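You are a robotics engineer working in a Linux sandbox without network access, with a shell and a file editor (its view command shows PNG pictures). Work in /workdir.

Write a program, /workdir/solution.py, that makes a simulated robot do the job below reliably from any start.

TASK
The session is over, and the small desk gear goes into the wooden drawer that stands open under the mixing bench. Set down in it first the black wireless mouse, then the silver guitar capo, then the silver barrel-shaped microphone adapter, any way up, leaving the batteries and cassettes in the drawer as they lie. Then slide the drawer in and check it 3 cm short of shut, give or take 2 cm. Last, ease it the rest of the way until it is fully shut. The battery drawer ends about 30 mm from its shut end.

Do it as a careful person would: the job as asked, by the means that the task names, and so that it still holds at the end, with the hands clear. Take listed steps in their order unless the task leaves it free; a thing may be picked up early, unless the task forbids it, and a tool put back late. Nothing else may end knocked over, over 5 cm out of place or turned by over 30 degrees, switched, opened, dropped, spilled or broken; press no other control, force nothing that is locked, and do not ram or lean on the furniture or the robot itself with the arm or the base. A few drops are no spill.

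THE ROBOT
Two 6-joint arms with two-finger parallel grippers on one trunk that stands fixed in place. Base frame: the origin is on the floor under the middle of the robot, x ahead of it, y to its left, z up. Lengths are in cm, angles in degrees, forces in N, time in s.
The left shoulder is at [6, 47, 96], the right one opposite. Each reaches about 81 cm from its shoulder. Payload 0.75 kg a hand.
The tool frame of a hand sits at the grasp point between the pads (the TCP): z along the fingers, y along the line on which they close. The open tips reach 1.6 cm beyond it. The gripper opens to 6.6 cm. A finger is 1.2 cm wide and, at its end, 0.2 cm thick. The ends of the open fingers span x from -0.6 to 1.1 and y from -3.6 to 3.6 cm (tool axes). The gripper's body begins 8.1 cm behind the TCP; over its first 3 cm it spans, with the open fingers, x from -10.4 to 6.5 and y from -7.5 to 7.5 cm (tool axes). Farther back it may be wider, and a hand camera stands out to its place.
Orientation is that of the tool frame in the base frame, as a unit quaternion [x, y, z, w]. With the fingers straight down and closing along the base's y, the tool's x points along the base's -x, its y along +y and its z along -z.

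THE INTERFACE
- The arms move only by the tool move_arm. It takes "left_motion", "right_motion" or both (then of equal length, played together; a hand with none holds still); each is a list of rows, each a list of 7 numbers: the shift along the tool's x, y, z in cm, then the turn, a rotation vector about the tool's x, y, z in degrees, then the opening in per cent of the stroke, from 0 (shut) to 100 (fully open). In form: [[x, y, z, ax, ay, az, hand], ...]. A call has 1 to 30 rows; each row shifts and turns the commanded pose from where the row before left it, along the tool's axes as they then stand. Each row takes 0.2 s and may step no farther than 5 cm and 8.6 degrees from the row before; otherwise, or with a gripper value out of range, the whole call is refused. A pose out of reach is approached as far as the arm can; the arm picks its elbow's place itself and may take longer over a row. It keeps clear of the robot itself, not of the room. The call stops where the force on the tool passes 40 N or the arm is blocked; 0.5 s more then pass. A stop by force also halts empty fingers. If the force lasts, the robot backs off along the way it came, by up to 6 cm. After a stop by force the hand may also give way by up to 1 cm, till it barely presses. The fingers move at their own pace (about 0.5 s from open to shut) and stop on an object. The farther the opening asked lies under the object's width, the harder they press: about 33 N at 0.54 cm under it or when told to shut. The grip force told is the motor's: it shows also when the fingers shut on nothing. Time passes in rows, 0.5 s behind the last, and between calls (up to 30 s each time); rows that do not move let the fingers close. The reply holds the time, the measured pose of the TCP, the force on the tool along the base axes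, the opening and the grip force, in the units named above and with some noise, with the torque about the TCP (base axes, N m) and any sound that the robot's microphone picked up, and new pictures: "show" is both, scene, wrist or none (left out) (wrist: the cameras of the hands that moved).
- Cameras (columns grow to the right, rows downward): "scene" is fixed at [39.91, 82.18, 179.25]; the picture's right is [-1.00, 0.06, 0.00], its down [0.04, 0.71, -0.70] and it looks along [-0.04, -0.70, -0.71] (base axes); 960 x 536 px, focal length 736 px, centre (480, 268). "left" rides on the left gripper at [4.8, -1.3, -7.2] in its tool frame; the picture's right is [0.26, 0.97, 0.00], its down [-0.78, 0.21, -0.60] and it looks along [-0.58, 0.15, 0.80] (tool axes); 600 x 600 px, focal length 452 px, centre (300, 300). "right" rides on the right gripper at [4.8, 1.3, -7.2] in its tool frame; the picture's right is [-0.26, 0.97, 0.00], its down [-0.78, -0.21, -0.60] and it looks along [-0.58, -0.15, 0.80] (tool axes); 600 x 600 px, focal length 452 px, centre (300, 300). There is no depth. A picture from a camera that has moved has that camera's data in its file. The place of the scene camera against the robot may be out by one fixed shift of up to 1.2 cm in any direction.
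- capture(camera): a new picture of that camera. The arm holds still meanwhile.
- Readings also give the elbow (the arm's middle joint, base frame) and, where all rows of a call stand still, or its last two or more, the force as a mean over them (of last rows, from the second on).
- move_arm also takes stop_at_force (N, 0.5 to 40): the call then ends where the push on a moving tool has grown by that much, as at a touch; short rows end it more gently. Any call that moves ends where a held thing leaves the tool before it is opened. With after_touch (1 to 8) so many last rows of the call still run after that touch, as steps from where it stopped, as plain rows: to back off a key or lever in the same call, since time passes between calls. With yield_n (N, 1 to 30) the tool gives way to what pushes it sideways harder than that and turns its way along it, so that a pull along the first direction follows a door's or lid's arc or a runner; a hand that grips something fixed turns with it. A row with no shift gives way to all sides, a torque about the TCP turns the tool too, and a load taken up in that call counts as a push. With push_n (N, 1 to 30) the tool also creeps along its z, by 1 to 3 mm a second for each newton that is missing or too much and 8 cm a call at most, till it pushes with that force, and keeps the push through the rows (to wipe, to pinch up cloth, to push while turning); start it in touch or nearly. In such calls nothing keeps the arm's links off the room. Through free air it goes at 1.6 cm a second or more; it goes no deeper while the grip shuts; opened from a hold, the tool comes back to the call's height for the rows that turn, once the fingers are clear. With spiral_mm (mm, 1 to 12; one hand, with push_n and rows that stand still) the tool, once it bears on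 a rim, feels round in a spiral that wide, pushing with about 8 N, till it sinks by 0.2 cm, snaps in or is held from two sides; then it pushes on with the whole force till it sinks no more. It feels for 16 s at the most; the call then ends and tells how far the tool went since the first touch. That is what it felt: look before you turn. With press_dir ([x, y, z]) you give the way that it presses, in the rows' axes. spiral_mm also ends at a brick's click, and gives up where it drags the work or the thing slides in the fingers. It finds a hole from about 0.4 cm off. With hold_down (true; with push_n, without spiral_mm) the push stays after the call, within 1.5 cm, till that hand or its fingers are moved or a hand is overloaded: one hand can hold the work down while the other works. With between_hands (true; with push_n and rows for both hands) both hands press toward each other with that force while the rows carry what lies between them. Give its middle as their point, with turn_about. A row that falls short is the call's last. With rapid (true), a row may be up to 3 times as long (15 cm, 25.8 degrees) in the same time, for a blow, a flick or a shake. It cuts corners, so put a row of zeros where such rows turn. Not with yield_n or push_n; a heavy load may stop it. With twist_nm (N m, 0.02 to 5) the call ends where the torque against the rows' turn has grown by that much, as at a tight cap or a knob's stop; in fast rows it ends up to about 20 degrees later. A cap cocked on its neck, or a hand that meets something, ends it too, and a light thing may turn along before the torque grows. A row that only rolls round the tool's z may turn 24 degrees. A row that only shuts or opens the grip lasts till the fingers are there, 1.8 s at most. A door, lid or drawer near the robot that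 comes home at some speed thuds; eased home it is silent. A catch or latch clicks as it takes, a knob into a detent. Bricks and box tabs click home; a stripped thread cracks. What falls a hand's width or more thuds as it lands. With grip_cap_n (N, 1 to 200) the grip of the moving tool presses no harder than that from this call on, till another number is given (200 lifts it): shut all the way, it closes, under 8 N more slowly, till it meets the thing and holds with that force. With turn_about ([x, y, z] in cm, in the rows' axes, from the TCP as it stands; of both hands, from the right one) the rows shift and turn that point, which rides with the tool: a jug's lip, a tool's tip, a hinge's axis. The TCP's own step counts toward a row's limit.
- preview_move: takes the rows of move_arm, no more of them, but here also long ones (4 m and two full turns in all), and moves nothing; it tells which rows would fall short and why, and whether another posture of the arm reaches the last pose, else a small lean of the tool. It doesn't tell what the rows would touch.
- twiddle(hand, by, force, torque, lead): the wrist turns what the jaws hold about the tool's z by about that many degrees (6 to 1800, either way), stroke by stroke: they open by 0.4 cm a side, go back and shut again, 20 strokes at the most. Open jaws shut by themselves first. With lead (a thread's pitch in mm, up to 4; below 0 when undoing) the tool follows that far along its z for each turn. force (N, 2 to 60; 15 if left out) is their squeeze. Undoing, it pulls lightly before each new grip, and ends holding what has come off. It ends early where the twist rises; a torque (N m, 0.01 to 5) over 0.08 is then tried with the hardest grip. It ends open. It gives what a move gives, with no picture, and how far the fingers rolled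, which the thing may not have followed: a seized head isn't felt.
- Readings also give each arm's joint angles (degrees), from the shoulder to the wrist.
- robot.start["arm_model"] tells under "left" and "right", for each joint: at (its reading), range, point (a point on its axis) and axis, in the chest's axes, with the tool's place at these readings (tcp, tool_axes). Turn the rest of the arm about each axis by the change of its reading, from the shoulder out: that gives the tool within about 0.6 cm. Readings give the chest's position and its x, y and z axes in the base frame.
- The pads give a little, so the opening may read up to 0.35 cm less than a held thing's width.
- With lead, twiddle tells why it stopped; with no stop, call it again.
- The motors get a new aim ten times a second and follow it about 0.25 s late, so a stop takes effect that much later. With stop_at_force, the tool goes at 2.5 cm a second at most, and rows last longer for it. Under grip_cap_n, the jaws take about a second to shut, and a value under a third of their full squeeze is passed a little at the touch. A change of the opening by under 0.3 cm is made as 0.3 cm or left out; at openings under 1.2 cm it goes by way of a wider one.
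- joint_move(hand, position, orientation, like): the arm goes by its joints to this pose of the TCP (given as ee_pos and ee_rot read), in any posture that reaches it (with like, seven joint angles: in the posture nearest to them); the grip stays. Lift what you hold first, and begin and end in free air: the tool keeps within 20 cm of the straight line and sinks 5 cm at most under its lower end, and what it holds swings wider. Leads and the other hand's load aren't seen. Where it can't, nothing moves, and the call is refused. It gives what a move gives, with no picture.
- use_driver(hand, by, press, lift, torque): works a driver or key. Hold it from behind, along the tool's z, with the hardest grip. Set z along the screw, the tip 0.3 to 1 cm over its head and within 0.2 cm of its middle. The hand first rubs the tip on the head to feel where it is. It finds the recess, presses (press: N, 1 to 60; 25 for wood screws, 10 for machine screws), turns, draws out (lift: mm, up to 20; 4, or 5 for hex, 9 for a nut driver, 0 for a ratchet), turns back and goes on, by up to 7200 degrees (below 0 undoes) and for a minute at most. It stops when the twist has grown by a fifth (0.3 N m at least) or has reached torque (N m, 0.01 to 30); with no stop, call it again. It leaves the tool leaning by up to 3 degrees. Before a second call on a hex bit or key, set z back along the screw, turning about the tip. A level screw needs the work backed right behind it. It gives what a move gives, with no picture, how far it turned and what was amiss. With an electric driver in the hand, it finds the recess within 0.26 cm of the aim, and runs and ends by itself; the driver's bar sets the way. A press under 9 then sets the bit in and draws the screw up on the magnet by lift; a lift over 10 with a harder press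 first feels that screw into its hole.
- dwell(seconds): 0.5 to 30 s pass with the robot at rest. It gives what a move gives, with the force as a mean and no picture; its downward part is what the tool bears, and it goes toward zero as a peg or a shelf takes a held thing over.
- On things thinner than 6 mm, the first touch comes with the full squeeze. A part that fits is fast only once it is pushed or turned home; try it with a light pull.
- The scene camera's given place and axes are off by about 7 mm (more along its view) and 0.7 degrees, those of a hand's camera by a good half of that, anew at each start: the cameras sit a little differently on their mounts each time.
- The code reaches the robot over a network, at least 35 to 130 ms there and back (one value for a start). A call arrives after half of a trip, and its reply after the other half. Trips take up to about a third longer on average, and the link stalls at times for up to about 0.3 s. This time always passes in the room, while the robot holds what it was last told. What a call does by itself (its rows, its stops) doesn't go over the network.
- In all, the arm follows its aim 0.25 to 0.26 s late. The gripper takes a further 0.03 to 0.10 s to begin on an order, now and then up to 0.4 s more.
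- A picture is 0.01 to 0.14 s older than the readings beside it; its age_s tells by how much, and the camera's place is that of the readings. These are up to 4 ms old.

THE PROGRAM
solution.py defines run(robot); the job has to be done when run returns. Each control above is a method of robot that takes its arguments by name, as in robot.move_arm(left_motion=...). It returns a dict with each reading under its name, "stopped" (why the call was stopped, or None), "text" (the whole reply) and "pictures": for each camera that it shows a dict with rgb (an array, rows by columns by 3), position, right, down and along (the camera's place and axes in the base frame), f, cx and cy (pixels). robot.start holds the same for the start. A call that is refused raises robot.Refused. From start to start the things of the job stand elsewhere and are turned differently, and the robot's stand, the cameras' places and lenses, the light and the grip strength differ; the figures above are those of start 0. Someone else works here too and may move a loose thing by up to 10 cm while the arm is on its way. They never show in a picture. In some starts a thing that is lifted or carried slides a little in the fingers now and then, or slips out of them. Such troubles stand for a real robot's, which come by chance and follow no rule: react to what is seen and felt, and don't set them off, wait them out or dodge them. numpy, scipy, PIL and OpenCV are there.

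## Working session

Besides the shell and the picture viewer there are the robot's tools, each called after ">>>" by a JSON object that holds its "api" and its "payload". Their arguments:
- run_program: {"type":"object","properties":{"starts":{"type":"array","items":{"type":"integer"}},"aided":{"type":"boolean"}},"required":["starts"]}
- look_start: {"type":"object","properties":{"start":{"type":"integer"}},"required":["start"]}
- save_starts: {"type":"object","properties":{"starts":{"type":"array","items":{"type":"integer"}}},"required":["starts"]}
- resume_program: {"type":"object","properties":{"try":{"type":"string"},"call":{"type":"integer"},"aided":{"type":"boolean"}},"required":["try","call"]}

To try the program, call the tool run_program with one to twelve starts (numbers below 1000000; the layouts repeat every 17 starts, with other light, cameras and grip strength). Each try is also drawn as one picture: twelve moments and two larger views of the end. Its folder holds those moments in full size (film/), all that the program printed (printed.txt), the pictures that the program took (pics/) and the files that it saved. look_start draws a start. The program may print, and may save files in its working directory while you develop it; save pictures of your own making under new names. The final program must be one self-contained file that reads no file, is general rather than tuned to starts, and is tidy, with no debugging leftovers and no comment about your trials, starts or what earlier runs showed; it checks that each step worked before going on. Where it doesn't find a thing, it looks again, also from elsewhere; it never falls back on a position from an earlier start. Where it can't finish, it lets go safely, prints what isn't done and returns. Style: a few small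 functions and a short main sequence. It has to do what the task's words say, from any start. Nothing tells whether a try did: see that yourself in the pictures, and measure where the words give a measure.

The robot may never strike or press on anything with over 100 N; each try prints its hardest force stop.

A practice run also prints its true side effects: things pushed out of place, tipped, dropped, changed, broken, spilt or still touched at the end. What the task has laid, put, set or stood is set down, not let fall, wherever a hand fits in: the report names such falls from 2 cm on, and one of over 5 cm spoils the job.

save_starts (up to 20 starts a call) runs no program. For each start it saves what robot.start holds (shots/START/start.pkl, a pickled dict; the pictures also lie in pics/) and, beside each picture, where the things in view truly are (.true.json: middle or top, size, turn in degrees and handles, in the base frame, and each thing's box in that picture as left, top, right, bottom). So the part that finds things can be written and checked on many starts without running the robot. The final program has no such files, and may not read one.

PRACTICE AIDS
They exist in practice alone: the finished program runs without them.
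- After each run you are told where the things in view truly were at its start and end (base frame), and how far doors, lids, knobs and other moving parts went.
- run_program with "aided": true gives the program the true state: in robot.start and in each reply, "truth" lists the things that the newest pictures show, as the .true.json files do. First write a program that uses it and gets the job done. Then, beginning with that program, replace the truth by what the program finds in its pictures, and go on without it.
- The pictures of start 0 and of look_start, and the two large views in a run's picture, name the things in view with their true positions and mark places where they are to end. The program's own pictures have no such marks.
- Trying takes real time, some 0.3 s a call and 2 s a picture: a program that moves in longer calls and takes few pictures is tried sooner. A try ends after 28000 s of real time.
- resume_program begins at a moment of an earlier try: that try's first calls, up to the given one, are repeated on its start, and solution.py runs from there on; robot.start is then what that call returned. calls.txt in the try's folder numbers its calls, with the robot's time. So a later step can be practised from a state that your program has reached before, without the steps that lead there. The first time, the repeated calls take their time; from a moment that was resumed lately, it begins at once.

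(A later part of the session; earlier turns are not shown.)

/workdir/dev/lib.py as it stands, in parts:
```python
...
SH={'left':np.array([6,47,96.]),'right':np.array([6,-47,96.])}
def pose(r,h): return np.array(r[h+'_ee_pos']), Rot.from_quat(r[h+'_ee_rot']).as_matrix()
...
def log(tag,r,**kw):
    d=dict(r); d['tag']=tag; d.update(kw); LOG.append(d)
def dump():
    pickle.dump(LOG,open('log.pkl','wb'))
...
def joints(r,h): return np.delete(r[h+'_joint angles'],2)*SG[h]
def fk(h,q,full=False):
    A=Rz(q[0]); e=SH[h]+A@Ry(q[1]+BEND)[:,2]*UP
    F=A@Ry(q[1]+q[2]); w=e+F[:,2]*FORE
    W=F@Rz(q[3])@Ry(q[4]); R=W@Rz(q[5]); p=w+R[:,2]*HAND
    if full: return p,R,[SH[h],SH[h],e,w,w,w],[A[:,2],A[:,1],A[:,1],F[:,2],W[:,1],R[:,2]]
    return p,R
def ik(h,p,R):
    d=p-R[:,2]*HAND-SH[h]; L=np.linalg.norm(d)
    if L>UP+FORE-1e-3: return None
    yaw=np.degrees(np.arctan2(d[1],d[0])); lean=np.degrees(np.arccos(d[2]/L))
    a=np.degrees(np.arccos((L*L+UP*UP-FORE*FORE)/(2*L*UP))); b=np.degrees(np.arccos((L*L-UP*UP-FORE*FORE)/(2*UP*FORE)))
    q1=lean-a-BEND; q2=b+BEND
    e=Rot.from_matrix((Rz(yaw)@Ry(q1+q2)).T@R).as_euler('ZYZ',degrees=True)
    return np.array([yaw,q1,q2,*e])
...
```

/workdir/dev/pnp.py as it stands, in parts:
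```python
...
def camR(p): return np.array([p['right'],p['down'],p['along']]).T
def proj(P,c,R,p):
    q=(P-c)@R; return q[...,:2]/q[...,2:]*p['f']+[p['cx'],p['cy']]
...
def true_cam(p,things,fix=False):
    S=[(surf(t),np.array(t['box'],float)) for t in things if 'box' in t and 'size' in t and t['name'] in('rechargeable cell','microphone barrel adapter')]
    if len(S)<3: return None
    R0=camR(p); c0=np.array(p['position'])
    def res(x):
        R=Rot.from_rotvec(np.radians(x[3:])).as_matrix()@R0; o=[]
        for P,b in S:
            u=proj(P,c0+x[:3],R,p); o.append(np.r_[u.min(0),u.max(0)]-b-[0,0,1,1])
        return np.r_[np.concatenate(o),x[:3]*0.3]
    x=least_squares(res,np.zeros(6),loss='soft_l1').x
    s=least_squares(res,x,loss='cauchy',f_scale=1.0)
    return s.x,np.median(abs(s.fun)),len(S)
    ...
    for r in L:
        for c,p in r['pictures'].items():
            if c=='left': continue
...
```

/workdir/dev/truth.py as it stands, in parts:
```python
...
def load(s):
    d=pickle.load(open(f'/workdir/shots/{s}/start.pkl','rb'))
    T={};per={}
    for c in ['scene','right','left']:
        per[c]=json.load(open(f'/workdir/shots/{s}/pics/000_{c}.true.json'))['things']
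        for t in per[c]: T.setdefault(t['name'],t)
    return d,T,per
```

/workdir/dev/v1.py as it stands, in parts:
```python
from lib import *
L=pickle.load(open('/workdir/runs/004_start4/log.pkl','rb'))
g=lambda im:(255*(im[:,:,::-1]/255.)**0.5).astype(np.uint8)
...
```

View /workdir/dev/m1.png

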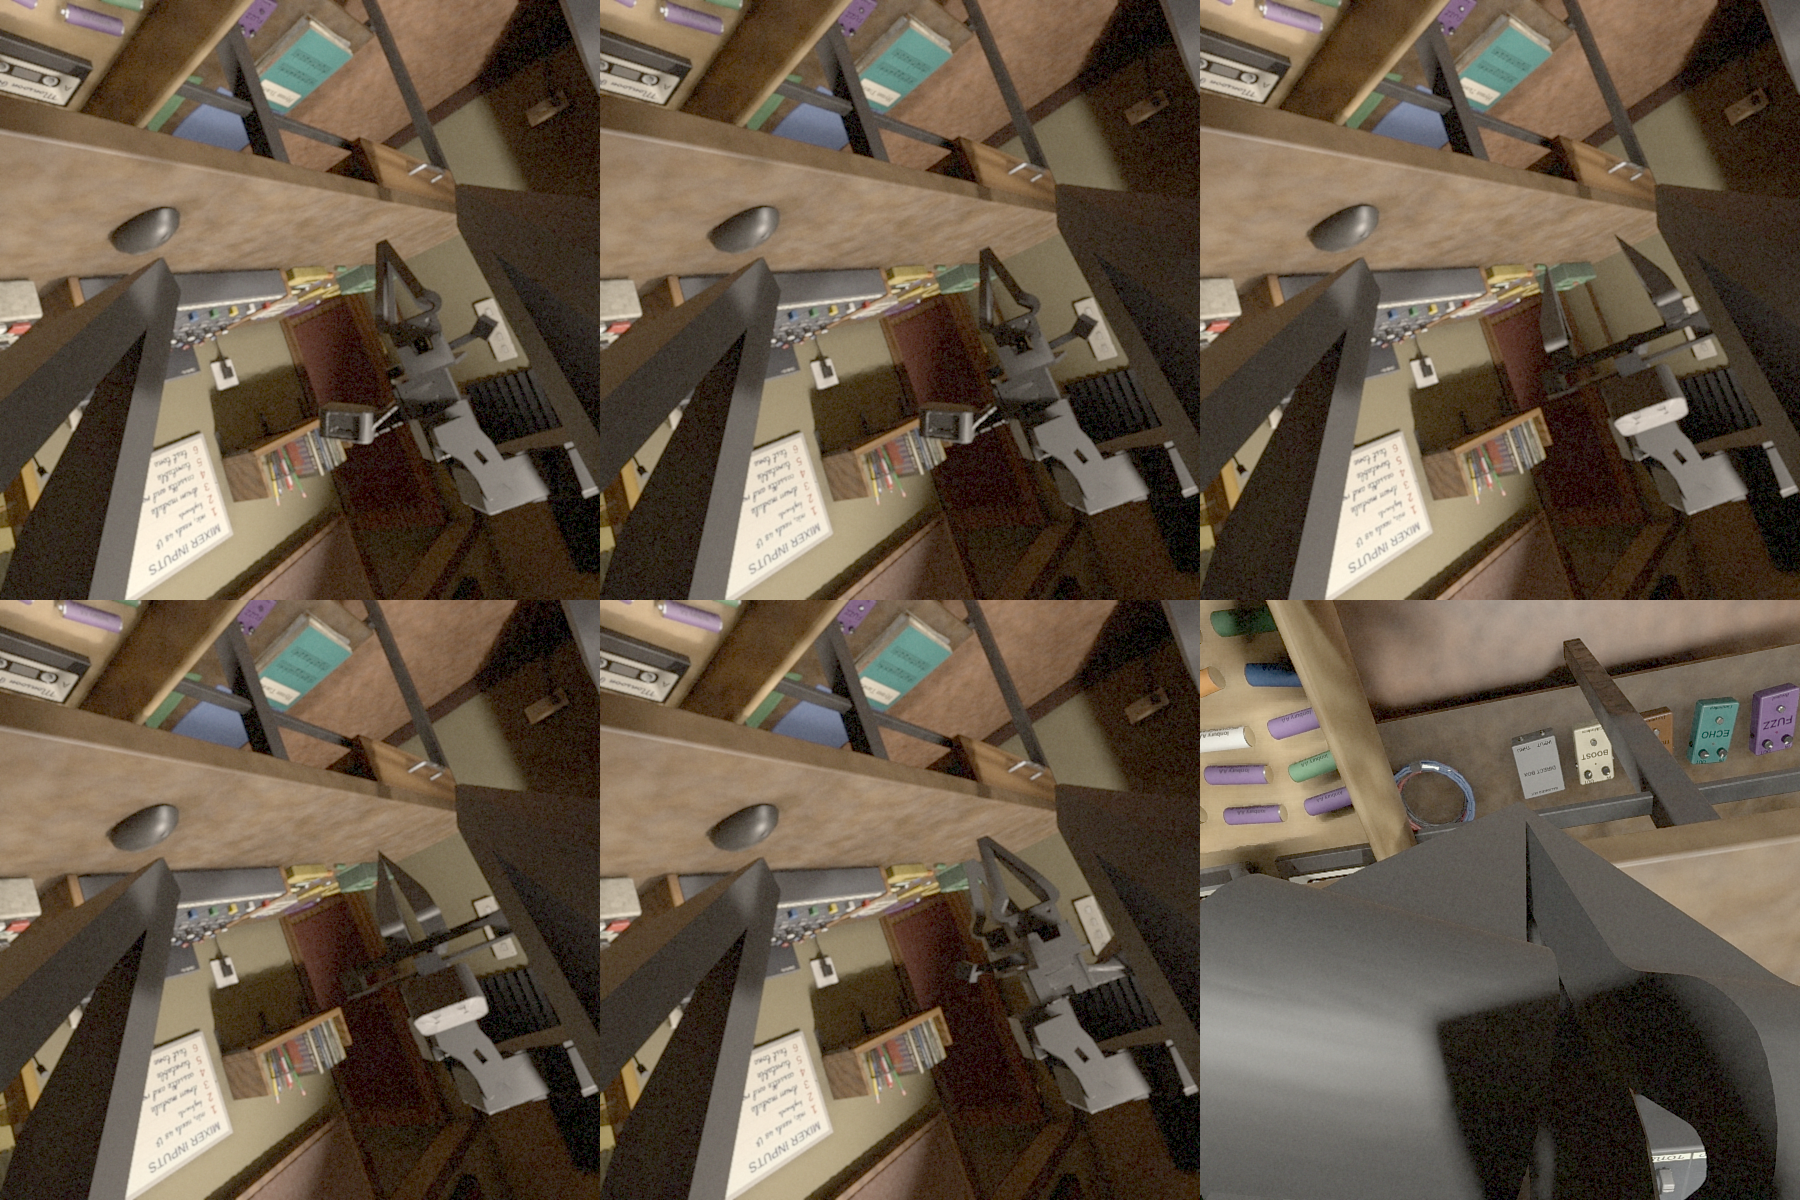

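View /workdir/dev/m2.png

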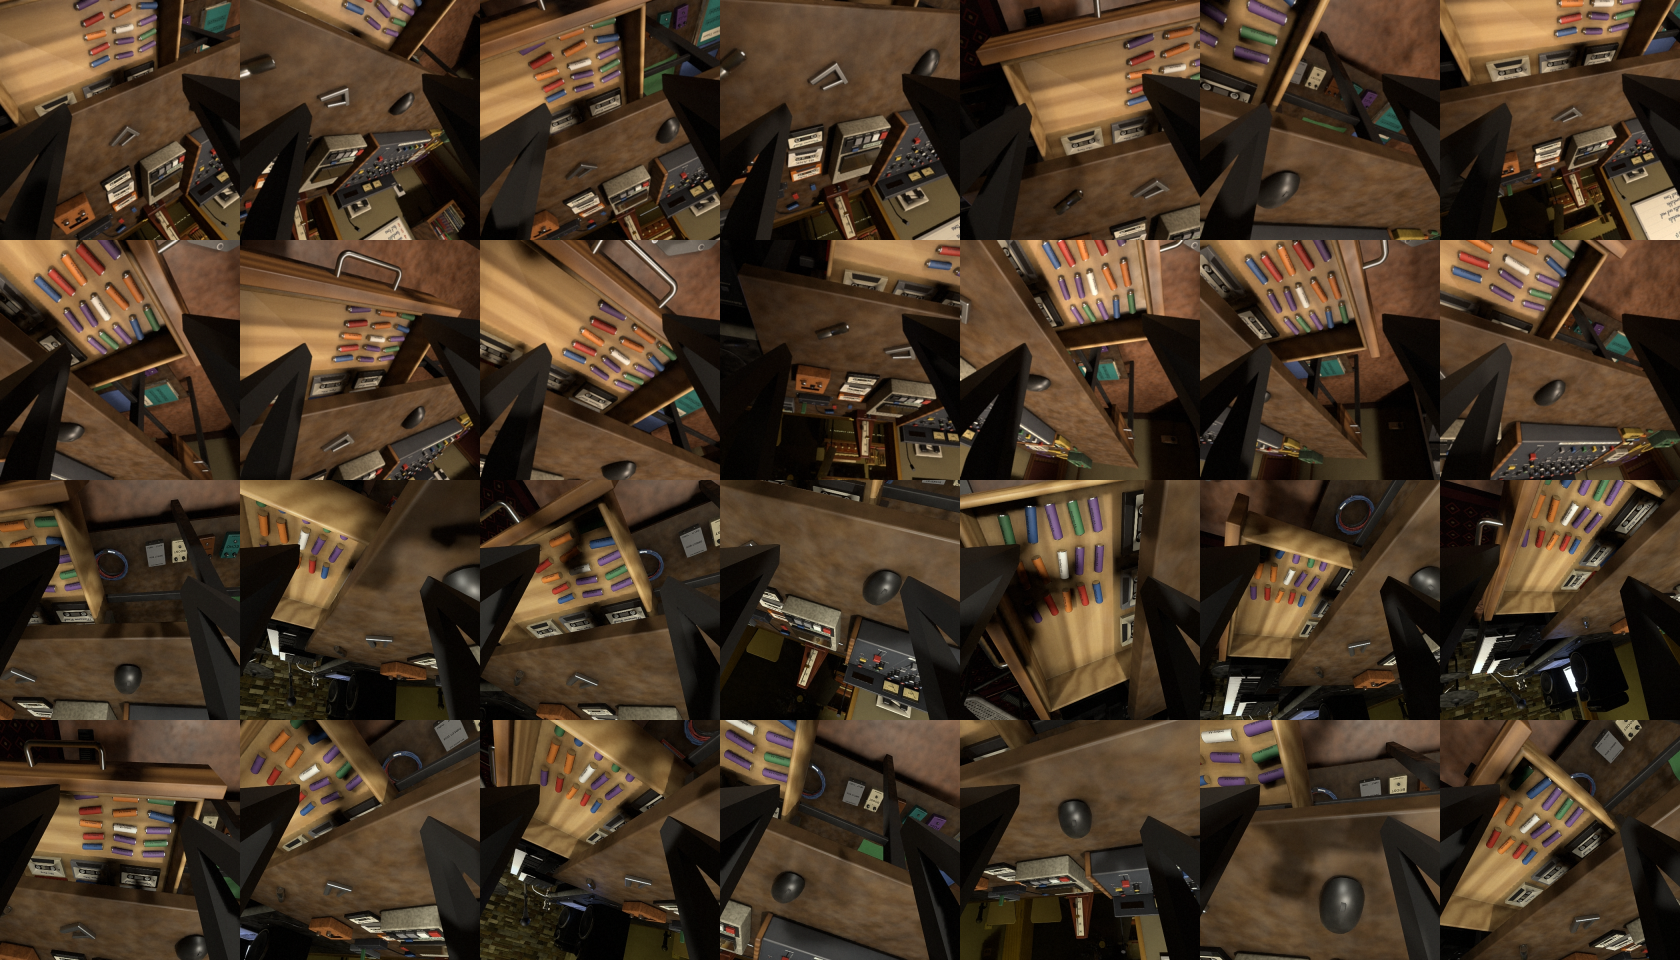

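```bash
cd /workdir; cat > dev/sfm.py <<'E'
import sys; sys.path.insert(0,'/workdir/dev')
from pnp import *
import json, itertools
from scipy import sparse
from scipy.sparse.linalg import spsolve
run=sys.argv[1]; st=int(run.split('start')[1])
L=pickle.load(open(run+'/log.pkl','rb'))
V=[dict(L[0],hand='right'),dict(L[0],hand='left')]+[r for r in L if r['tag']=='cal']
for v in V: v['pic']=v['pictures'][v['hand']]
mask={}
for h in('left','right'):
    S=np.array([v['pic']['rgb'].max(2) for v in V if v['hand']==h])
    mask[h]=cv2.erode((np.percentile(S,90,axis=0)>62).astype(np.uint8),np.ones((17,17)))
cv2.imwrite('/workdir/dev/mask.png',np.hstack([mask['left'],mask['right']])*255)
sift=cv2.SIFT_create(1500,contrastThreshold=0.03)
for v in V:
    g=(255*(cv2.cvtColor(v['pic']['rgb'],cv2.COLOR_RGB2GRAY)/255.)**0.7).astype(np.uint8)
    k,d=sift.detectAndCompute(g,mask[v['hand']]); v['uv']=np.array([p.pt for p in k])+0.5-0.25; v['d']=np.sqrt(d/d.sum(1,keepdims=True))
par={}
def find(a):
    while par.setdefault(a,a)!=a: par[a]=par[par[a]]; a=par[a]
    return a
K=np.array([[452.3,0,300],[0,452.3,300],[0,0,1]])
for i,j in itertools.combinations(range(len(V)),2):
    a,b=V[i],V[j]; S=a['d']@b['d'].T; o=np.argsort(-S,1)[:,:2]; D=np.sqrt(np.maximum(2-2*np.take_along_axis(S,o,1),0))
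    m=np.where((D[:,0]<0.75*D[:,1])&(S.argmax(0)[o[:,0]]==np.arange(len(S))))[0]
    if len(m)<15: continue
    E,inl=cv2.findEssentialMat(a['uv'][m],b['uv'][o[m,0]],K,cv2.USAC_MAGSAC,0.999,1.0)
    if E is None or inl.sum()<14: continue
    _,R,t,_=cv2.recoverPose(E[:3],a['uv'][m],b['uv'][o[m,0]],K,mask=inl.copy())
    if np.degrees(Rot.from_matrix(R@(camR(b['pic']).T@camR(a['pic'])).T).magnitude())>15: continue
    for x in m[inl.ravel()>0]: par[find((i,x))]=find((j,o[x,0]))
tr={}
for a in list(par): tr.setdefault(find(a),[]).append(a)
tr=[t for t in tr.values() if len(t)>=3 and len({i for i,_ in t})==len(t)]
print(len(tr),'tracks')
ci=np.array([i for t in tr for i,_ in t]); pi=np.array([k for k,t in enumerate(tr) for _ in t]); uv=np.array([V[i]['uv'][x] for t in tr for i,x in t])
C0=np.array([v['pic']['position'] for v in V]); R0=np.array([Rot.from_matrix(camR(v['pic'])).as_matrix() for v in V])
C=C0.copy(); R=R0.copy(); n=len(V)
def tri():
    d=np.einsum('nij,nj->ni',R[ci],np.c_[(uv-300)/452.3,np.ones(len(uv))]); d/=np.linalg.norm(d,axis=1,keepdims=True)
    P=np.eye(3)-d[:,:,None]*d[:,None,:]; A=np.zeros((len(tr),3,3)); b=np.zeros((len(tr),3))
    np.add.at(A,pi,P); np.add.at(b,pi,np.einsum('nij,nj->ni',P,C[ci])); return np.linalg.solve(A+1e-6*np.eye(3),b[...,None])[...,0]
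X=tri()
def skew(v): 
    S=np.zeros(v.shape+(3,)); S[...,0,1]=-v[...,2];S[...,0,2]=v[...,1];S[...,1,2]=-v[...,0]; return S-np.swapaxes(S,-1,-2)
obs=np.c_[(uv-300)/452.3,np.ones(len(uv))]; obs/=np.linalg.norm(obs,axis=1,keepdims=True)
for it in range(80):
    sc=max(1.0,30*0.85**it)
    if it in(10,20,30): X=tri()
    d=X[pi]-C[ci]; ln=np.linalg.norm(d,axis=1,keepdims=True); u=d/ln; w_=np.einsum('nij,nj->ni',R[ci],obs)
    e=(u-w_)*452; w=1/np.sqrt(1+(e**2).sum(1)/sc**2)
    JX=(np.eye(3)-u[:,:,None]*u[:,None,:])/ln[:,:,None]*452; Jr=skew(w_)*452
    blk=np.concatenate([-JX,Jr,JX],2)*w[:,None,None]
    cols=np.concatenate([ci[:,None]*6+np.arange(6),6*n+pi[:,None]*3+np.arange(3)],1)
    J=sparse.csr_matrix((blk.ravel(),(np.repeat(np.arange(len(e)*3),9),np.repeat(cols[:,None,:],3,1).ravel())),shape=(len(e)*3,6*n+3*len(tr)))
    pw=np.r_[np.tile([.7]*3+[6]*3,n),np.zeros(3*len(tr))]
    pr=np.r_[np.c_[C-C0,Rot.from_matrix(R@R0.transpose(0,2,1)).as_rotvec()].ravel(),np.zeros(3*len(tr))]
    H=J.T@J+sparse.diags(pw**2+1e-3); g=J.T@(e*w[:,None]).ravel()+pw**2*pr
    dx=-spsolve(H.tocsc(),g); c=dx[:6*n].reshape(n,6); C+=c[:,:3]; R=Rot.from_rotvec(c[:,3:]).as_matrix()@R; X+=np.clip(dx[6*n:].reshape(-1,3),-20,20)
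err=np.linalg.norm(e,axis=1); print('median px',np.median(err),'inl',(err<2).mean())
cnt=np.bincount(ci[err<1.5],minlength=n)
pickle.dump(dict(V=[{k:v[k] for k in v if k not in('d','pictures')} for v in V],C=C,R=R,X=X,cnt=cnt,ci=ci,pi=pi,uv=uv,err=err),open(run+'/sfm.pkl','wb'))
for i,v in enumerate(V):
    if i%3==0: print(v['hand'],cnt[i],C[i]-C0[i],np.degrees(Rot.from_matrix(R[i]@R0[i].T).as_rotvec()),joints(v,v['hand']))
E
time python3 dev/sfm.py runs/004_start4 & time python3 dev/sfm.py runs/004_start3 > dev/o3.txt; wait; cat dev/o3.txt
```

```text
1721 tracks
median px 0.31633032570483405 inl 0.9371677138714355
right 230 [-0.09  0.25  0.57] [ 6.47  3.62 -3.53] [37.5 -6.1 91.2 -0.1 95.4 37.4]
right 141 [0.5  0.12 0.38] [ 7.4   1.24 -4.17] [  2.7   7.   87.6  27.   83.7 -51.5]
right 139 [0.14 0.64 0.3 ] [ 6.7   3.37 -6.04] [ 33.3 -14.5 122.4   1.   66.3  20.4]
right 191 [-0.06 -0.32 -0.07] [ 4.7   5.05 -6.35] [ 59.7  10.1 100.4 -14.7  61.4 -12.9]
right 237 [-0.12  0.43 -0.6 ] [ 8.21  2.37 -4.31] [ 27.1 -20.6 115.  -16.7  65.1  -1.5]
right 188 [ 0.03 -0.14  0.57] [ 5.5   5.24 -4.01] [49.1 14.7 75.7  3.3 77.5 -2.4]
right 371 [-0.03  0.37  0.13] [ 6.91  3.69 -5.19] [ 33.5 -12.8 113.9   2.8  66.2  -4.6]
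right 136 [0.23 0.07 0.85] [ 5.8   3.88 -4.63] [32.8  4.9 92.2 18.6 87.7 -2.6]
right 80 [0.3  0.08 0.84] [ 7.45  2.49 -2.98] [25.  27.4 53.1 -1.3 95.1 33.6]
right 244 [-0.15 -0.17 -0.2 ] [ 5.3   5.24 -6.64] [ 58.3  -6.5 122.1 -21.2  48.3  16.3]
left 124 [-0.07 -0.23 -0.55] [ 0.43 -3.29  1.01] [-53.2  20.8  81.3  -9.5  70.1  -8.9]
left 115 [-0.34 -0.1  -0.15] [ 0.26 -3.33  0.63] [-47.7   8.4  93.9   1.1  64.5  33.8]
left 137 [-0.17 -0.07 -0.3 ] [ 0.81 -3.31  1.11] [-43.3  23.2  75.5  -9.8  70.2  10.6]
left 66 [0.15 0.03 0.03] [ 0.37 -3.07  0.15] [-45.1  17.1  88.8  16.   53.1 -20.5]
left 84 [-0.08 -0.   -0.44] [ 0.03 -3.5   0.88] [-54.5  38.9  40.8  14.7  99.3  13. ]
left 53 [ 0.38  0.37 -0.35] [ 0.47 -3.29  0.66] [-53.4  45.6  40.3  16.8  97.5 -49.6]
left 148 [-0.23 -0.23 -0.32] [ 0.84 -3.12  1.28] [-47.   20.4  84.4 -25.   62.1  21.8]
left 78 [ 0.03 -0.4  -0.19] [-0.85 -2.75  0.38] [-74.5  39.1  56.2  20.8  69.7 -12.8]
1990 tracks
median px 0.31440217386980407 inl 0.933140734626496
right 178 [-0.33 -0.24 -0.32] [-2.2  -4.84  5.48] [59.8 10.  75.2  0.1 95.4 59.7]
right 141 [-0.11  0.17 -0.46] [-4.38 -3.88  4.72] [ 27.6  27.   59.2  26.6  90.6 -45.4]
right 294 [-0.51  0.23 -0.21] [-5.59 -4.03  6.26] [35.9 27.4 65.1 -6.7 64.5 13.4]
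right 549 [0.16 0.   0.53] [-4.32 -4.76  6.52] [ 50.7  -2.2  95.7 -15.   63.9  -4.7]
right 246 [-0.8   0.18  0.41] [-2.34 -5.39  5.72] [ 69.3  35.6  50.6 -17.1  75.8  -4.8]
right 370 [-0.56  0.08 -0.08] [-3.75 -5.38  5.1 ] [55.  22.9 59.6 -8.4 73.7 24.7]
right 439 [-0.16  0.13  0.16] [-4.85 -4.    6.23] [ 42.4  19.1  71.2 -11.6  74.5   2.9]
right 189 [-0.81  0.23 -0.67] [-5.58 -4.22  6.27] [32.4 36.1 59.8  4.7 61.  20.8]
right 196 [0.2  0.32 0.32] [-5.18 -3.94  5.25] [ 35.5  12.3  71.    1.6  75.5 -52.4]
right 177 [-0.42  0.04 -0.83] [-4.92 -3.82  5.37] [27.7 23.6 64.8 15.1 85.5 23. ]
left 5 [ 0.2  -0.34  0.34] [ 0.99  3.14 -1.12] [-21.7  16.8  69.7 -18.2  96.9  62.8]
left 109 [0.29 0.29 0.34] [1.31 2.69 0.35] [-45.5  34.7  53.5  25.   91.3 -40.4]
left 88 [ 1.13 -0.32  0.58] [ 1.35  2.49 -0.04] [-65.7  34.3  45.9   9.8 109.9  -7.6]
left 85 [ 0.55 -0.24  0.48] [ 1.38  2.83 -0.5 ] [-47.   -1.5 112.2  11.3  69.1  -7.2]
left 134 [ 0.66  0.61 -0.19] [ 1.2   2.   -0.41] [-46.6  35.1  35.6  -7.1  96.4 -54.6]
left 69 [0.54 0.25 0.02] [ 1.    2.22 -0.66] [-47.2  30.3  60.2  -6.9  93.7 -34.1]
left 59 [ 0.18 -0.1   0.2 ] [ 0.57  3.38 -0.71] [-23.7  -0.1 109.5   2.1  73.1   9.8]
left 62 [0.47 0.23 0.45] [ 1.03  2.48 -0.25] [-49.9  40.2  49.1   3.9 107.2 -49. ]
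real	3m13.974s
user	3m3.060s
sys	0m8.326s

real	3m35.517s
user	6m28.379s
sys	0m17.449s
```

```bash
cd /workdir; cat > dev/fit1.py <<'E'
import sys; sys.path.insert(0,'/workdir/dev')
from pnp import *
for run in sys.argv[1:]:
  S=pickle.load(open(run+'/sfm.pkl','rb')); V=S['V']
  for h in('right','left'):
    I=[i for i,v in enumerate(V) if v['hand']==h and S['cnt'][i]>50]
    Q=np.array([ik(h,*pose(V[i],h)) for i in I])
    Qc=np.array([ik(h,*pose(V[i],h)) for i in I])
    p0,Rt=pose(V[I[0]],h); mc=Rt.T@(V[I[0]]['pic']['position']-p0); mR=Rt.T@camR(V[I[0]]['pic'])
    G=[];Fq=[]
    for i,q in zip(I,Q):
        p,R,pts,ax=fk(h,q,True); ms=[((SH[h]+pts[2])/2,.8),((pts[2]+pts[3])/2,.75),(p-R[:,2]*10-R[:,0]*2.5,.7)]
        G.append([sum(np.cross(c-pts[j],[0,0,-m*.0981])@ax[j] for k,(c,m) in enumerate(ms) if k>=[0,0,1,2,2,2][j]) for j in range(6)])
        F=np.array(V[i][h+'_wrist_force']); M=np.array(V[i][h+'_moment'])
        Fq.append([(np.cross(p-pts[j],F)/100+M)@ax[j] for j in range(6)])
    G=np.array(G);Fq=np.array(Fq)
    for name,mask in (('off',[1,0,0,0,0]),('off+shift',[1,0,0,1,0]),('off+shift+grav',[1,1,0,1,0]),('all',[1,1,1,1,0]),('toolrot',[1,1,1,1,1])):
        def res(x):
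            o=[]
            for k,(i,q) in enumerate(zip(I,Q)):
                p,R=fk(h,q+x[:6]+mask[1]*x[6:12]*G[k]+mask[2]*x[12:18]*np.tanh(Fq[k]*3))
                if mask[4]: p=fk(h,q)[0]+(p-fk(h,q)[0])*x[34]
                c=p+R@(mc+x[18:21]); Rc=R@Rot.from_rotvec(np.radians(x[21:24])).as_matrix()@mR
                Wg=Rot.from_rotvec(np.radians(x[24:27])).as_matrix()
                c=Wg@(c-[45,0,100])*(1+x[30]/100)+[45,0,100]+x[27:30]
                o.append(np.r_[(c-S['C'][i])/0.1,np.degrees(Rot.from_matrix(Wg@Rc@S['R'][i].T).as_rotvec())/0.2])
            return np.r_[np.concatenate(o),x[:6]/5,x[6:18]/2,x[18:21]/(0.4 if not mask[3] else 3),x[21:24]/(0.4 if not mask[3] else 3),x[24:27]/2,x[27:30]/2,x[30]/2,x[31:]/10]
        s=least_squares(res,np.zeros(35),loss='soft_l1'); r=s.fun[:6*len(I)].reshape(-1,6)
        print(run[-6:],h,len(I),name,'rms',r.std(0)*([.1]*3+[.2]*3))
        if name!='off+shift':print('     off',s.x[:6],'grav',s.x[6:12],'fric',s.x[12:18],'\n     mount',s.x[18:24],'gauge',s.x[24:31],s.x[34].round(2))
E
python3 dev/fit1.py runs/004_start4 runs/004_start3
```

```text
start4 right 24 off rms [0.02 0.03 0.02 0.08 0.06 0.06]
     off [-1.5  -0.46  0.41  6.62 -0.24  2.97] grav [ 0.  0. -0.  0.  0.  0.] fric [-0.  0. -0. -0.  0.  0.] 
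     mount [ 0.33 -0.13 -0.21 -0.04  0.3   0.03] gauge [ 0.97 -0.63  0.31  0.72  0.03  0.43  0.06] 0.0
start4 right 24 off+shift rms [0.02 0.03 0.02 0.08 0.06 0.06]
start4 right 24 off+shift+grav rms [0.02 0.03 0.02 0.07 0.05 0.06]
     off [-1.51 -0.54  0.26  6.65 -0.1   2.23] grav [ 0.    0.02  0.06  0.17 -0.42  0.41] fric [ 0.  0. -0.  0.  0. -0.] 
     mount [ 0.31 -0.06 -0.23 -0.04  0.3   0.77] gauge [ 0.98 -0.69  0.31  0.74  0.04  0.45  0.05] 0.0
start4 right 24 all rms [0.02 0.03 0.02 0.07 0.05 0.05]
     off [-1.51 -0.53  0.25  6.65 -0.11  2.22] grav [-0.    0.02  0.06  0.18 -0.42  0.32] fric [ 0.01 -0.   -0.    0.    0.01 -0.14] 
     mount [ 0.31 -0.06 -0.23 -0.04  0.29  0.77] gauge [ 0.99 -0.7   0.31  0.73  0.04  0.46  0.05] 0.0
start4 right 24 toolrot rms [0.02 0.03 0.02 0.07 0.05 0.05]
     off [-1.52 -0.53  0.22  6.66 -0.11  2.23] grav [-0.    0.02  0.07  0.18 -0.42  0.32] fric [ 0.   -0.01 -0.    0.    0.01 -0.14] 
     mount [ 0.31 -0.05 -0.23 -0.04  0.29  0.77] gauge [ 0.98 -0.7   0.33  0.72  0.06  0.46  0.05] 0.99
start4 left 22 off rms [0.06 0.04 0.08 0.07 0.07 0.07]
     off [ 0.09 -0.37 -0.08  1.91 -1.66 -0.65] grav [ 0. -0. -0.  0.  0. -0.] fric [ 0.  0.  0. -0. -0.  0.] 
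     mount [-0.38 -0.01  0.59 -0.23 -0.24  0.  ] gauge [ 0.85 -0.24  0.39 -0.81  0.37 -0.18 -0.07] 0.0
start4 left 22 off+shift rms [0.05 0.04 0.08 0.07 0.07 0.07]
start4 left 22 off+shift+grav rms [0.05 0.04 0.07 0.07 0.07 0.07]
     off [ 0.1  -0.16 -0.36  1.89 -1.67 -0.48] grav [ 0.   -0.01  0.09  0.23 -0.07 -0.41] fric [ 0. -0. -0. -0.  0.  0.] 
     mount [-0.4  -0.03  0.65 -0.25 -0.3  -0.16] gauge [ 0.78 -0.29  0.39 -0.83  0.39  0.02 -0.09] 0.0
start4 left 22 all rms [0.05 0.04 0.08 0.07 0.06 0.07]
     off [ 0.1  -0.13 -0.37  1.91 -1.72 -0.48] grav [ 0.   -0.02  0.1   0.17 -0.09 -0.51] fric [ 0.01 -0.02  0.03  0.02 -0.    0.16] 
     mount [-0.39 -0.03  0.64 -0.24 -0.29 -0.16] gauge [ 0.77 -0.28  0.39 -0.83  0.38  0.04 -0.08] 0.0
start4 left 22 toolrot rms [0.05 0.04 0.07 0.07 0.06 0.07]
     off [ 0.24 -0.19 -0.46  1.89 -1.71 -0.49] grav [ 0.   -0.01  0.14  0.16 -0.1  -0.51] fric [ 0.01 -0.02  0.03  0.02 -0.    0.16] 
     mount [-0.39 -0.03  0.66 -0.24 -0.29 -0.16] gauge [ 0.8  -0.29  0.23 -0.98  0.28  0.01 -0.12] 1.05
start3 right 26 off rms [0.03 0.03 0.03 0.07 0.06 0.07]
     off [ 2.38 -0.02  0.03 -5.88 -1.45 -3.17] grav [-0.  0. -0. -0. -0.  0.] fric [-0. -0.  0. -0.  0.  0.] 
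     mount [-0.06  0.07 -0.12 -0.06 -0.3  -0.02] gauge [-0.6   1.13  0.24 -0.48 -0.42 -0.49 -0.07] 0.0
start3 right 26 off+shift rms [0.03 0.03 0.03 0.07 0.06 0.07]
start3 right 26 off+shift+grav rms [0.03 0.03 0.03 0.07 0.05 0.07]
     off [ 2.38 -0.03 -0.24 -5.86 -1.41 -2.39] grav [-0.    0.01  0.09  0.3   0.09  0.24] fric [-0.  0. -0.  0.  0.  0.] 
     mount [-0.06  0.01 -0.09 -0.06 -0.36 -0.81] gauge [-0.54  1.08  0.24 -0.48 -0.42 -0.38 -0.11] 0.0
start3 right 26 all rms [0.03 0.03 0.03 0.06 0.05 0.07]
     off [ 2.38  0.   -0.4  -5.86 -1.43 -2.39] grav [ 0.    0.01  0.14  0.27 -0.07  0.2 ] fric [-0.    0.01 -0.04 -0.02  0.07  0.14] 
     mount [-0.05  0.01 -0.09 -0.06 -0.36 -0.81] gauge [-0.54  1.08  0.24 -0.49 -0.43 -0.34 -0.12] 0.0
start3 right 26 toolrot rms [0.03 0.03 0.03 0.05 0.05 0.06]
     off [ 2.49  0.02 -0.34 -5.88 -1.43 -2.39] grav [ 0.    0.01  0.12  0.27 -0.03  0.19] fric [ 0.    0.   -0.04 -0.02  0.07  0.13] 
     mount [-0.05  0.   -0.09 -0.05 -0.35 -0.8 ] gauge [-0.53  1.09  0.14 -0.41 -0.49 -0.34 -0.1 ] 0.98
start3 left 17 off rms [0.05 0.06 0.04 0.07 0.1  0.05]
     off [ 0.06 -0.4   0.28  0.77  1.99  1.13] grav [ 0.  0.  0. -0.  0.  0.] fric [-0. -0.  0.  0.  0. -0.] 
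     mount [-0.55  0.56 -0.02  0.55 -0.09 -0.01] gauge [-0.23  1.63  0.46  0.   -0.7  -0.37 -0.39] 0.0
start3 left 17 off+shift rms [0.05 0.06 0.04 0.08 0.1  0.05]
start3 left 17 off+shift+grav rms [0.05 0.06 0.04 0.07 0.1  0.05]
     off [ 0.05 -0.35 -0.26  0.78  2.01  0.86] grav [-0.   -0.01  0.16  0.06 -0.15 -0.26] fric [ 0.  0. -0.  0.  0. -0.] 
     mount [-0.57  0.58 -0.01  0.57 -0.11  0.27] gauge [-0.22  1.64  0.47 -0.01 -0.7  -0.37 -0.37] 0.0
start3 left 17 all rms [0.05 0.06 0.04 0.07 0.09 0.05]
     off [ 0.05 -0.37 -0.14  0.79  1.99  0.85] grav [-0.   -0.01  0.13  0.08 -0.02 -0.36] fric [-0.02 -0.02 -0.   -0.01  0.04 -0.01] 
     mount [-0.57  0.58 -0.    0.58 -0.12  0.27] gauge [-0.21  1.65  0.47 -0.01 -0.7  -0.36 -0.37] 0.0
start3 left 17 toolrot rms [0.05 0.06 0.04 0.07 0.09 0.05]
     off [-0.22 -0.06  0.3   0.77  1.9   0.83] grav [-0.   -0.02 -0.06  0.1   0.14 -0.47] fric [-0.02 -0.01  0.01 -0.01  0.03 -0.01] 
     mount [-0.58  0.57 -0.04  0.57 -0.11  0.26] gauge [-0.21  1.62  0.72  0.29 -0.61 -0.34 -0.2 ] 1.3
```

```bash
cd /workdir; cat > dev/cal.py <<'E'
import sys; sys.path.insert(0,'/workdir/dev')
from pnp import *
import itertools,time
SIG=np.array([2,.6,.6,5,2,3,.4,.4,.4,.4,.4,.4])
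def campose(v,x):
    h=v['hand']; p0,R0=pose(v,h); q=joints(v,h); pic=v['pic']
    pn,Rn=fk(h,q); p,R=fk(h,q+x[:6]); D=R@Rn.T
    p=p0+p-pn
    c=p+D@(pic['position']-p0)+R@x[6:9]
    return c,Rot.from_rotvec(R@np.radians(x[9:])).as_matrix()@D@camR(pic)
def feats(v):
    g=(255*(cv2.cvtColor(v['pic']['rgb'],cv2.COLOR_RGB2GRAY)/255.)**0.7).astype(np.uint8)
    k,d=cv2.SIFT_create(1200,contrastThreshold=0.03).detectAndCompute(g,None)
    u=np.c_[(np.array([p.pt for p in k])+0.25-300)/v['pic']['f'],np.ones(len(k))]
    v['ray']=u/np.linalg.norm(u,axis=1,keepdims=True); v['d']=np.sqrt(d/d.sum(1,keepdims=True))
def calibrate(V):
    for v in V:
        if 'd' not in v: feats(v)
    M=[]
    for (i,a),(j,b) in itertools.combinations(enumerate(V),2):
        S=a['d']@b['d'].T; o=S.argmax(1); top=np.partition(S,-2,axis=1)
        m=np.where((1-top[:,-1]<0.55*(1-top[:,-2]))&(S.argmax(0)[o]==np.arange(len(S))))[0]
        m=m[np.linalg.norm(a['ray'][m]-b['ray'][o[m]],axis=1)>0.01]
        M.append(np.c_[np.full((len(m),2),(i,j)),a['ray'][m],b['ray'][o[m]]])
    M=np.vstack(M); I,J=M[:,:2].T.astype(int)
    def err(x):
        P=[campose(v,x[:12] if v['hand']=='left' else x[12:]) for v in V]
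        C=np.array([p[0] for p in P]); R=np.array([p[1] for p in P])
        a=np.einsum('nij,nj->ni',R[I],M[:,2:5]); b=np.einsum('nij,nj->ni',R[J],M[:,5:]); t=C[J]-C[I]
        na,nb=np.cross(t,a),np.cross(t,b)
        return 452*(na*b).sum(1)/np.sqrt((na**2+nb**2).sum(1))
    x=np.zeros(24); S=np.tile(SIG,2)
    for sc in np.geomspace(25,0.8,16):
        e=err(x); Jm=np.array([err(x+d)-e for d in np.eye(24)*1e-3]).T*1e3
        w=1/(1+(e/sc)**2)**2/(sc*2)**2
        x=x-np.linalg.solve(Jm.T@(Jm*w[:,None])+np.diag(S**-2),Jm.T@(w*e)+x/S**2)
    e=err(x); H=np.array([v['hand']=='left' for v in V])
    ok=abs(e)<1.5
    return x,(len(e),ok.sum(),(ok&(H[I]!=H[J])).sum(),np.median(abs(e[ok])).round(2))
def loadV(run,tags=('cal',)):
    L=pickle.load(open(run+'/log.pkl','rb'))
    V=[r for r in L if r['tag'] in tags]
    for v in V: v['pic']=v['pictures'][v['hand']]
    return L,V
if __name__=='__main__':
  for run in sys.argv[1:]:
    L,V=loadV(run); t=time.time()
    x,s=calibrate(V); print(s,time.time()-t,'\n',x[:12],'\n',x[12:]); np.save(run+'/x.npy',x)
    for k in range(3):
        t=time.time(); y,s=calibrate(V[k*7:k*7+7]+V[26+k*7:26+k*7+7]); print('  sub',s,round(time.time()-t,1),'\n     ',(y-x)[:12],'\n     ',(y-x)[12:])
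E
python3 dev/cal.py runs/004_start4 runs/004_start3
```

```text
(29432, np.int64(17097), np.int64(1459), np.float64(0.29)) 12.164219617843628 
 [-0.68  0.03 -0.15  1.83 -1.61 -0.69 -0.4  -0.11  0.47 -0.34 -0.08 -0.  ] 
 [-2.68 -0.61  0.29  6.67 -0.3   2.8   0.39 -0.19 -0.06 -0.18  0.44  0.07]
  sub (2092, np.int64(1308), np.int64(132), np.float64(0.22)) 1.2 
      [ 0.15  0.01 -0.08  0.04  0.02 -0.09  0.01 -0.01 -0.1   0.02  0.05  0.01] 
      [ 0.03  0.22 -0.31 -0.02  0.13 -0.04 -0.12 -0.12  0.1   0.01 -0.17  0.02]
  sub (2245, np.int64(1232), np.int64(108), np.float64(0.28)) 1.1 
      [-0.05  0.19 -0.13 -0.04  0.12 -0.    0.03  0.09 -0.2   0.08 -0.02 -0.  ] 
      [-0.02  0.21 -0.17  0.01  0.17  0.03  0.08  0.02 -0.08  0.06 -0.11  0.01]
  sub (2228, np.int64(1375), np.int64(137), np.float64(0.27)) 1.1 
      [-0.1  -0.12 -0.15 -0.03  0.11  0.14  0.09  0.12 -0.05  0.09 -0.04 -0.  ] 
      [ 0.15  0.2  -0.32 -0.    0.2  -0.12  0.15 -0.05 -0.06  0.06 -0.22  0.02]
(31678, np.int64(18212), np.int64(2017), np.float64(0.26)) 13.321356296539307 
 [ 0.44 -0.01 -0.    0.75  2.14  1.12 -0.66  0.43 -0.28  0.41  0.01 -0.  ] 
 [ 2.59  0.08  0.02 -5.94 -1.54 -3.15 -0.03  0.07 -0.11 -0.04 -0.27 -0.04]
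  sub (2230, np.int64(1368), np.int64(279), np.float64(0.22)) 1.2 
      [ 0.22  0.04  0.04  0.03 -0.1  -0.1   0.16 -0.14  0.09 -0.16  0.15  0.01] 
      [ 0.07  0.16 -0.06  0.11 -0.07  0.01 -0.08  0.17  0.04  0.04 -0.03 -0.04]
  sub (2010, np.int64(1048), np.int64(157), np.float64(0.29)) 1.1 
      [ 0.04 -0.23  0.13 -0.05 -0.08  0.07  0.17 -0.11  0.15 -0.11 -0.17  0.01] 
      [-0.02 -0.09  0.06 -0.   -0.01  0.09  0.04  0.09  0.03  0.05 -0.08 -0.02]
  sub (1987, np.int64(1132), np.int64(139), np.float64(0.22)) 1.1 
      [ 0.02 -0.03  0.03  0.14 -0.09 -0.24  0.16 -0.24  0.18 -0.25 -0.12  0.01] 
      [ 0.03 -0.12  0.06 -0.02  0.03 -0.02  0.02 -0.08  0.07 -0.06 -0.03 -0.01]
```

```bash
cd /workdir; cat > dev/v2.py <<'E'
from cal import *
run='/workdir/runs/004_start3'
L,V=loadV(run); x=np.load(run+'/x.npy')
for v in V: v['C'],v['R']=campose(v,x[:12] if v['hand']=='left' else x[12:])
# fingers
out=[]
for h in('left','right'):
    S=np.array([v['pic']['rgb'] for v in V if v['hand']==h]); im=np.percentile(S,75,axis=0)
    im=np.ascontiguousarray((255*(im/255)**0.5).astype(np.uint8)[:,:,::-1]); im=cv2.resize(im,None,fx=1.5,fy=1.5)
    v=[v for v in V if v['hand']==h][0]; xx=x[:12] if h=='left' else x[12:]
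    p,R=fk(h,joints(v,h)+xx[:6]); p=p+pose(v,h)[0]-fk(h,joints(v,h))[0]
    for y in(-3.3,3.3):
        for z in (1.6,0.8,0,-1,-2,-3,-4,-5):
            for X in(-2,-1,-.6,0,.6,1,2):
                u=proj(p+R@[X,y,z],v['C'],v['R'],v['pic'])*1.5
                cv2.circle(im,tuple(u.astype(int)),2,(0,255,0) if X==0 else (0,0,255) if abs(X)==.6 else (255,255,0),-1)
            cv2.putText(im,str(z),tuple(u.astype(int)),0,0.4,(0,255,255))
    out.append(im)
cv2.imwrite('/workdir/dev/m1.png',np.hstack(out))
def ortho(v,P):
    q=(P-v['C'])@v['R']; u=(q[...,:2]/np.maximum(q[...,2:],1e-3)*v['pic']['f']+299.5).astype(np.float32)
    im=cv2.remap(v['pic']['rgb'].astype(np.float32),u[...,0],u[...,1],cv2.INTER_LINEAR,borderValue=(np.nan,)*3); return im
out=[]
for z in(71.6,78.5,84):
    xs=np.arange(22,90,.125); ys=np.arange(-30,36,.125)
    X,Y=np.meshgrid(xs,ys); P=np.dstack([X,Y,X*0+z])
    im=np.nan_to_num(np.nanpercentile(np.array([ortho(v,P) for v in V[::2]]),50,axis=0) if 0 else np.nanmedian(np.array([ortho(v,P) for v in V]),axis=0))
    im=np.ascontiguousarray((255*(im/255)**0.6).astype(np.uint8)[:,:,::-1])
    for t in L[0]['truth']:
        c=t.get('centre',t.get('top')); cv2.circle(im,(int((c[0]-22)*8),int((c[1]+30)*8)),2,(0,255,0),-1)
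    for X in range(25,90,5): cv2.putText(im,str(X),((X-22)*8,10),0,0.35,(0,255,255)); cv2.line(im,((X-22)*8,0),((X-22)*8,20),(0,255,255))
    out.append(im)
cv2.imwrite('/workdir/dev/m2.png',np.hstack(out))
E
python3 dev/v2.py 2>/dev/null
```

```text
(no output)
```

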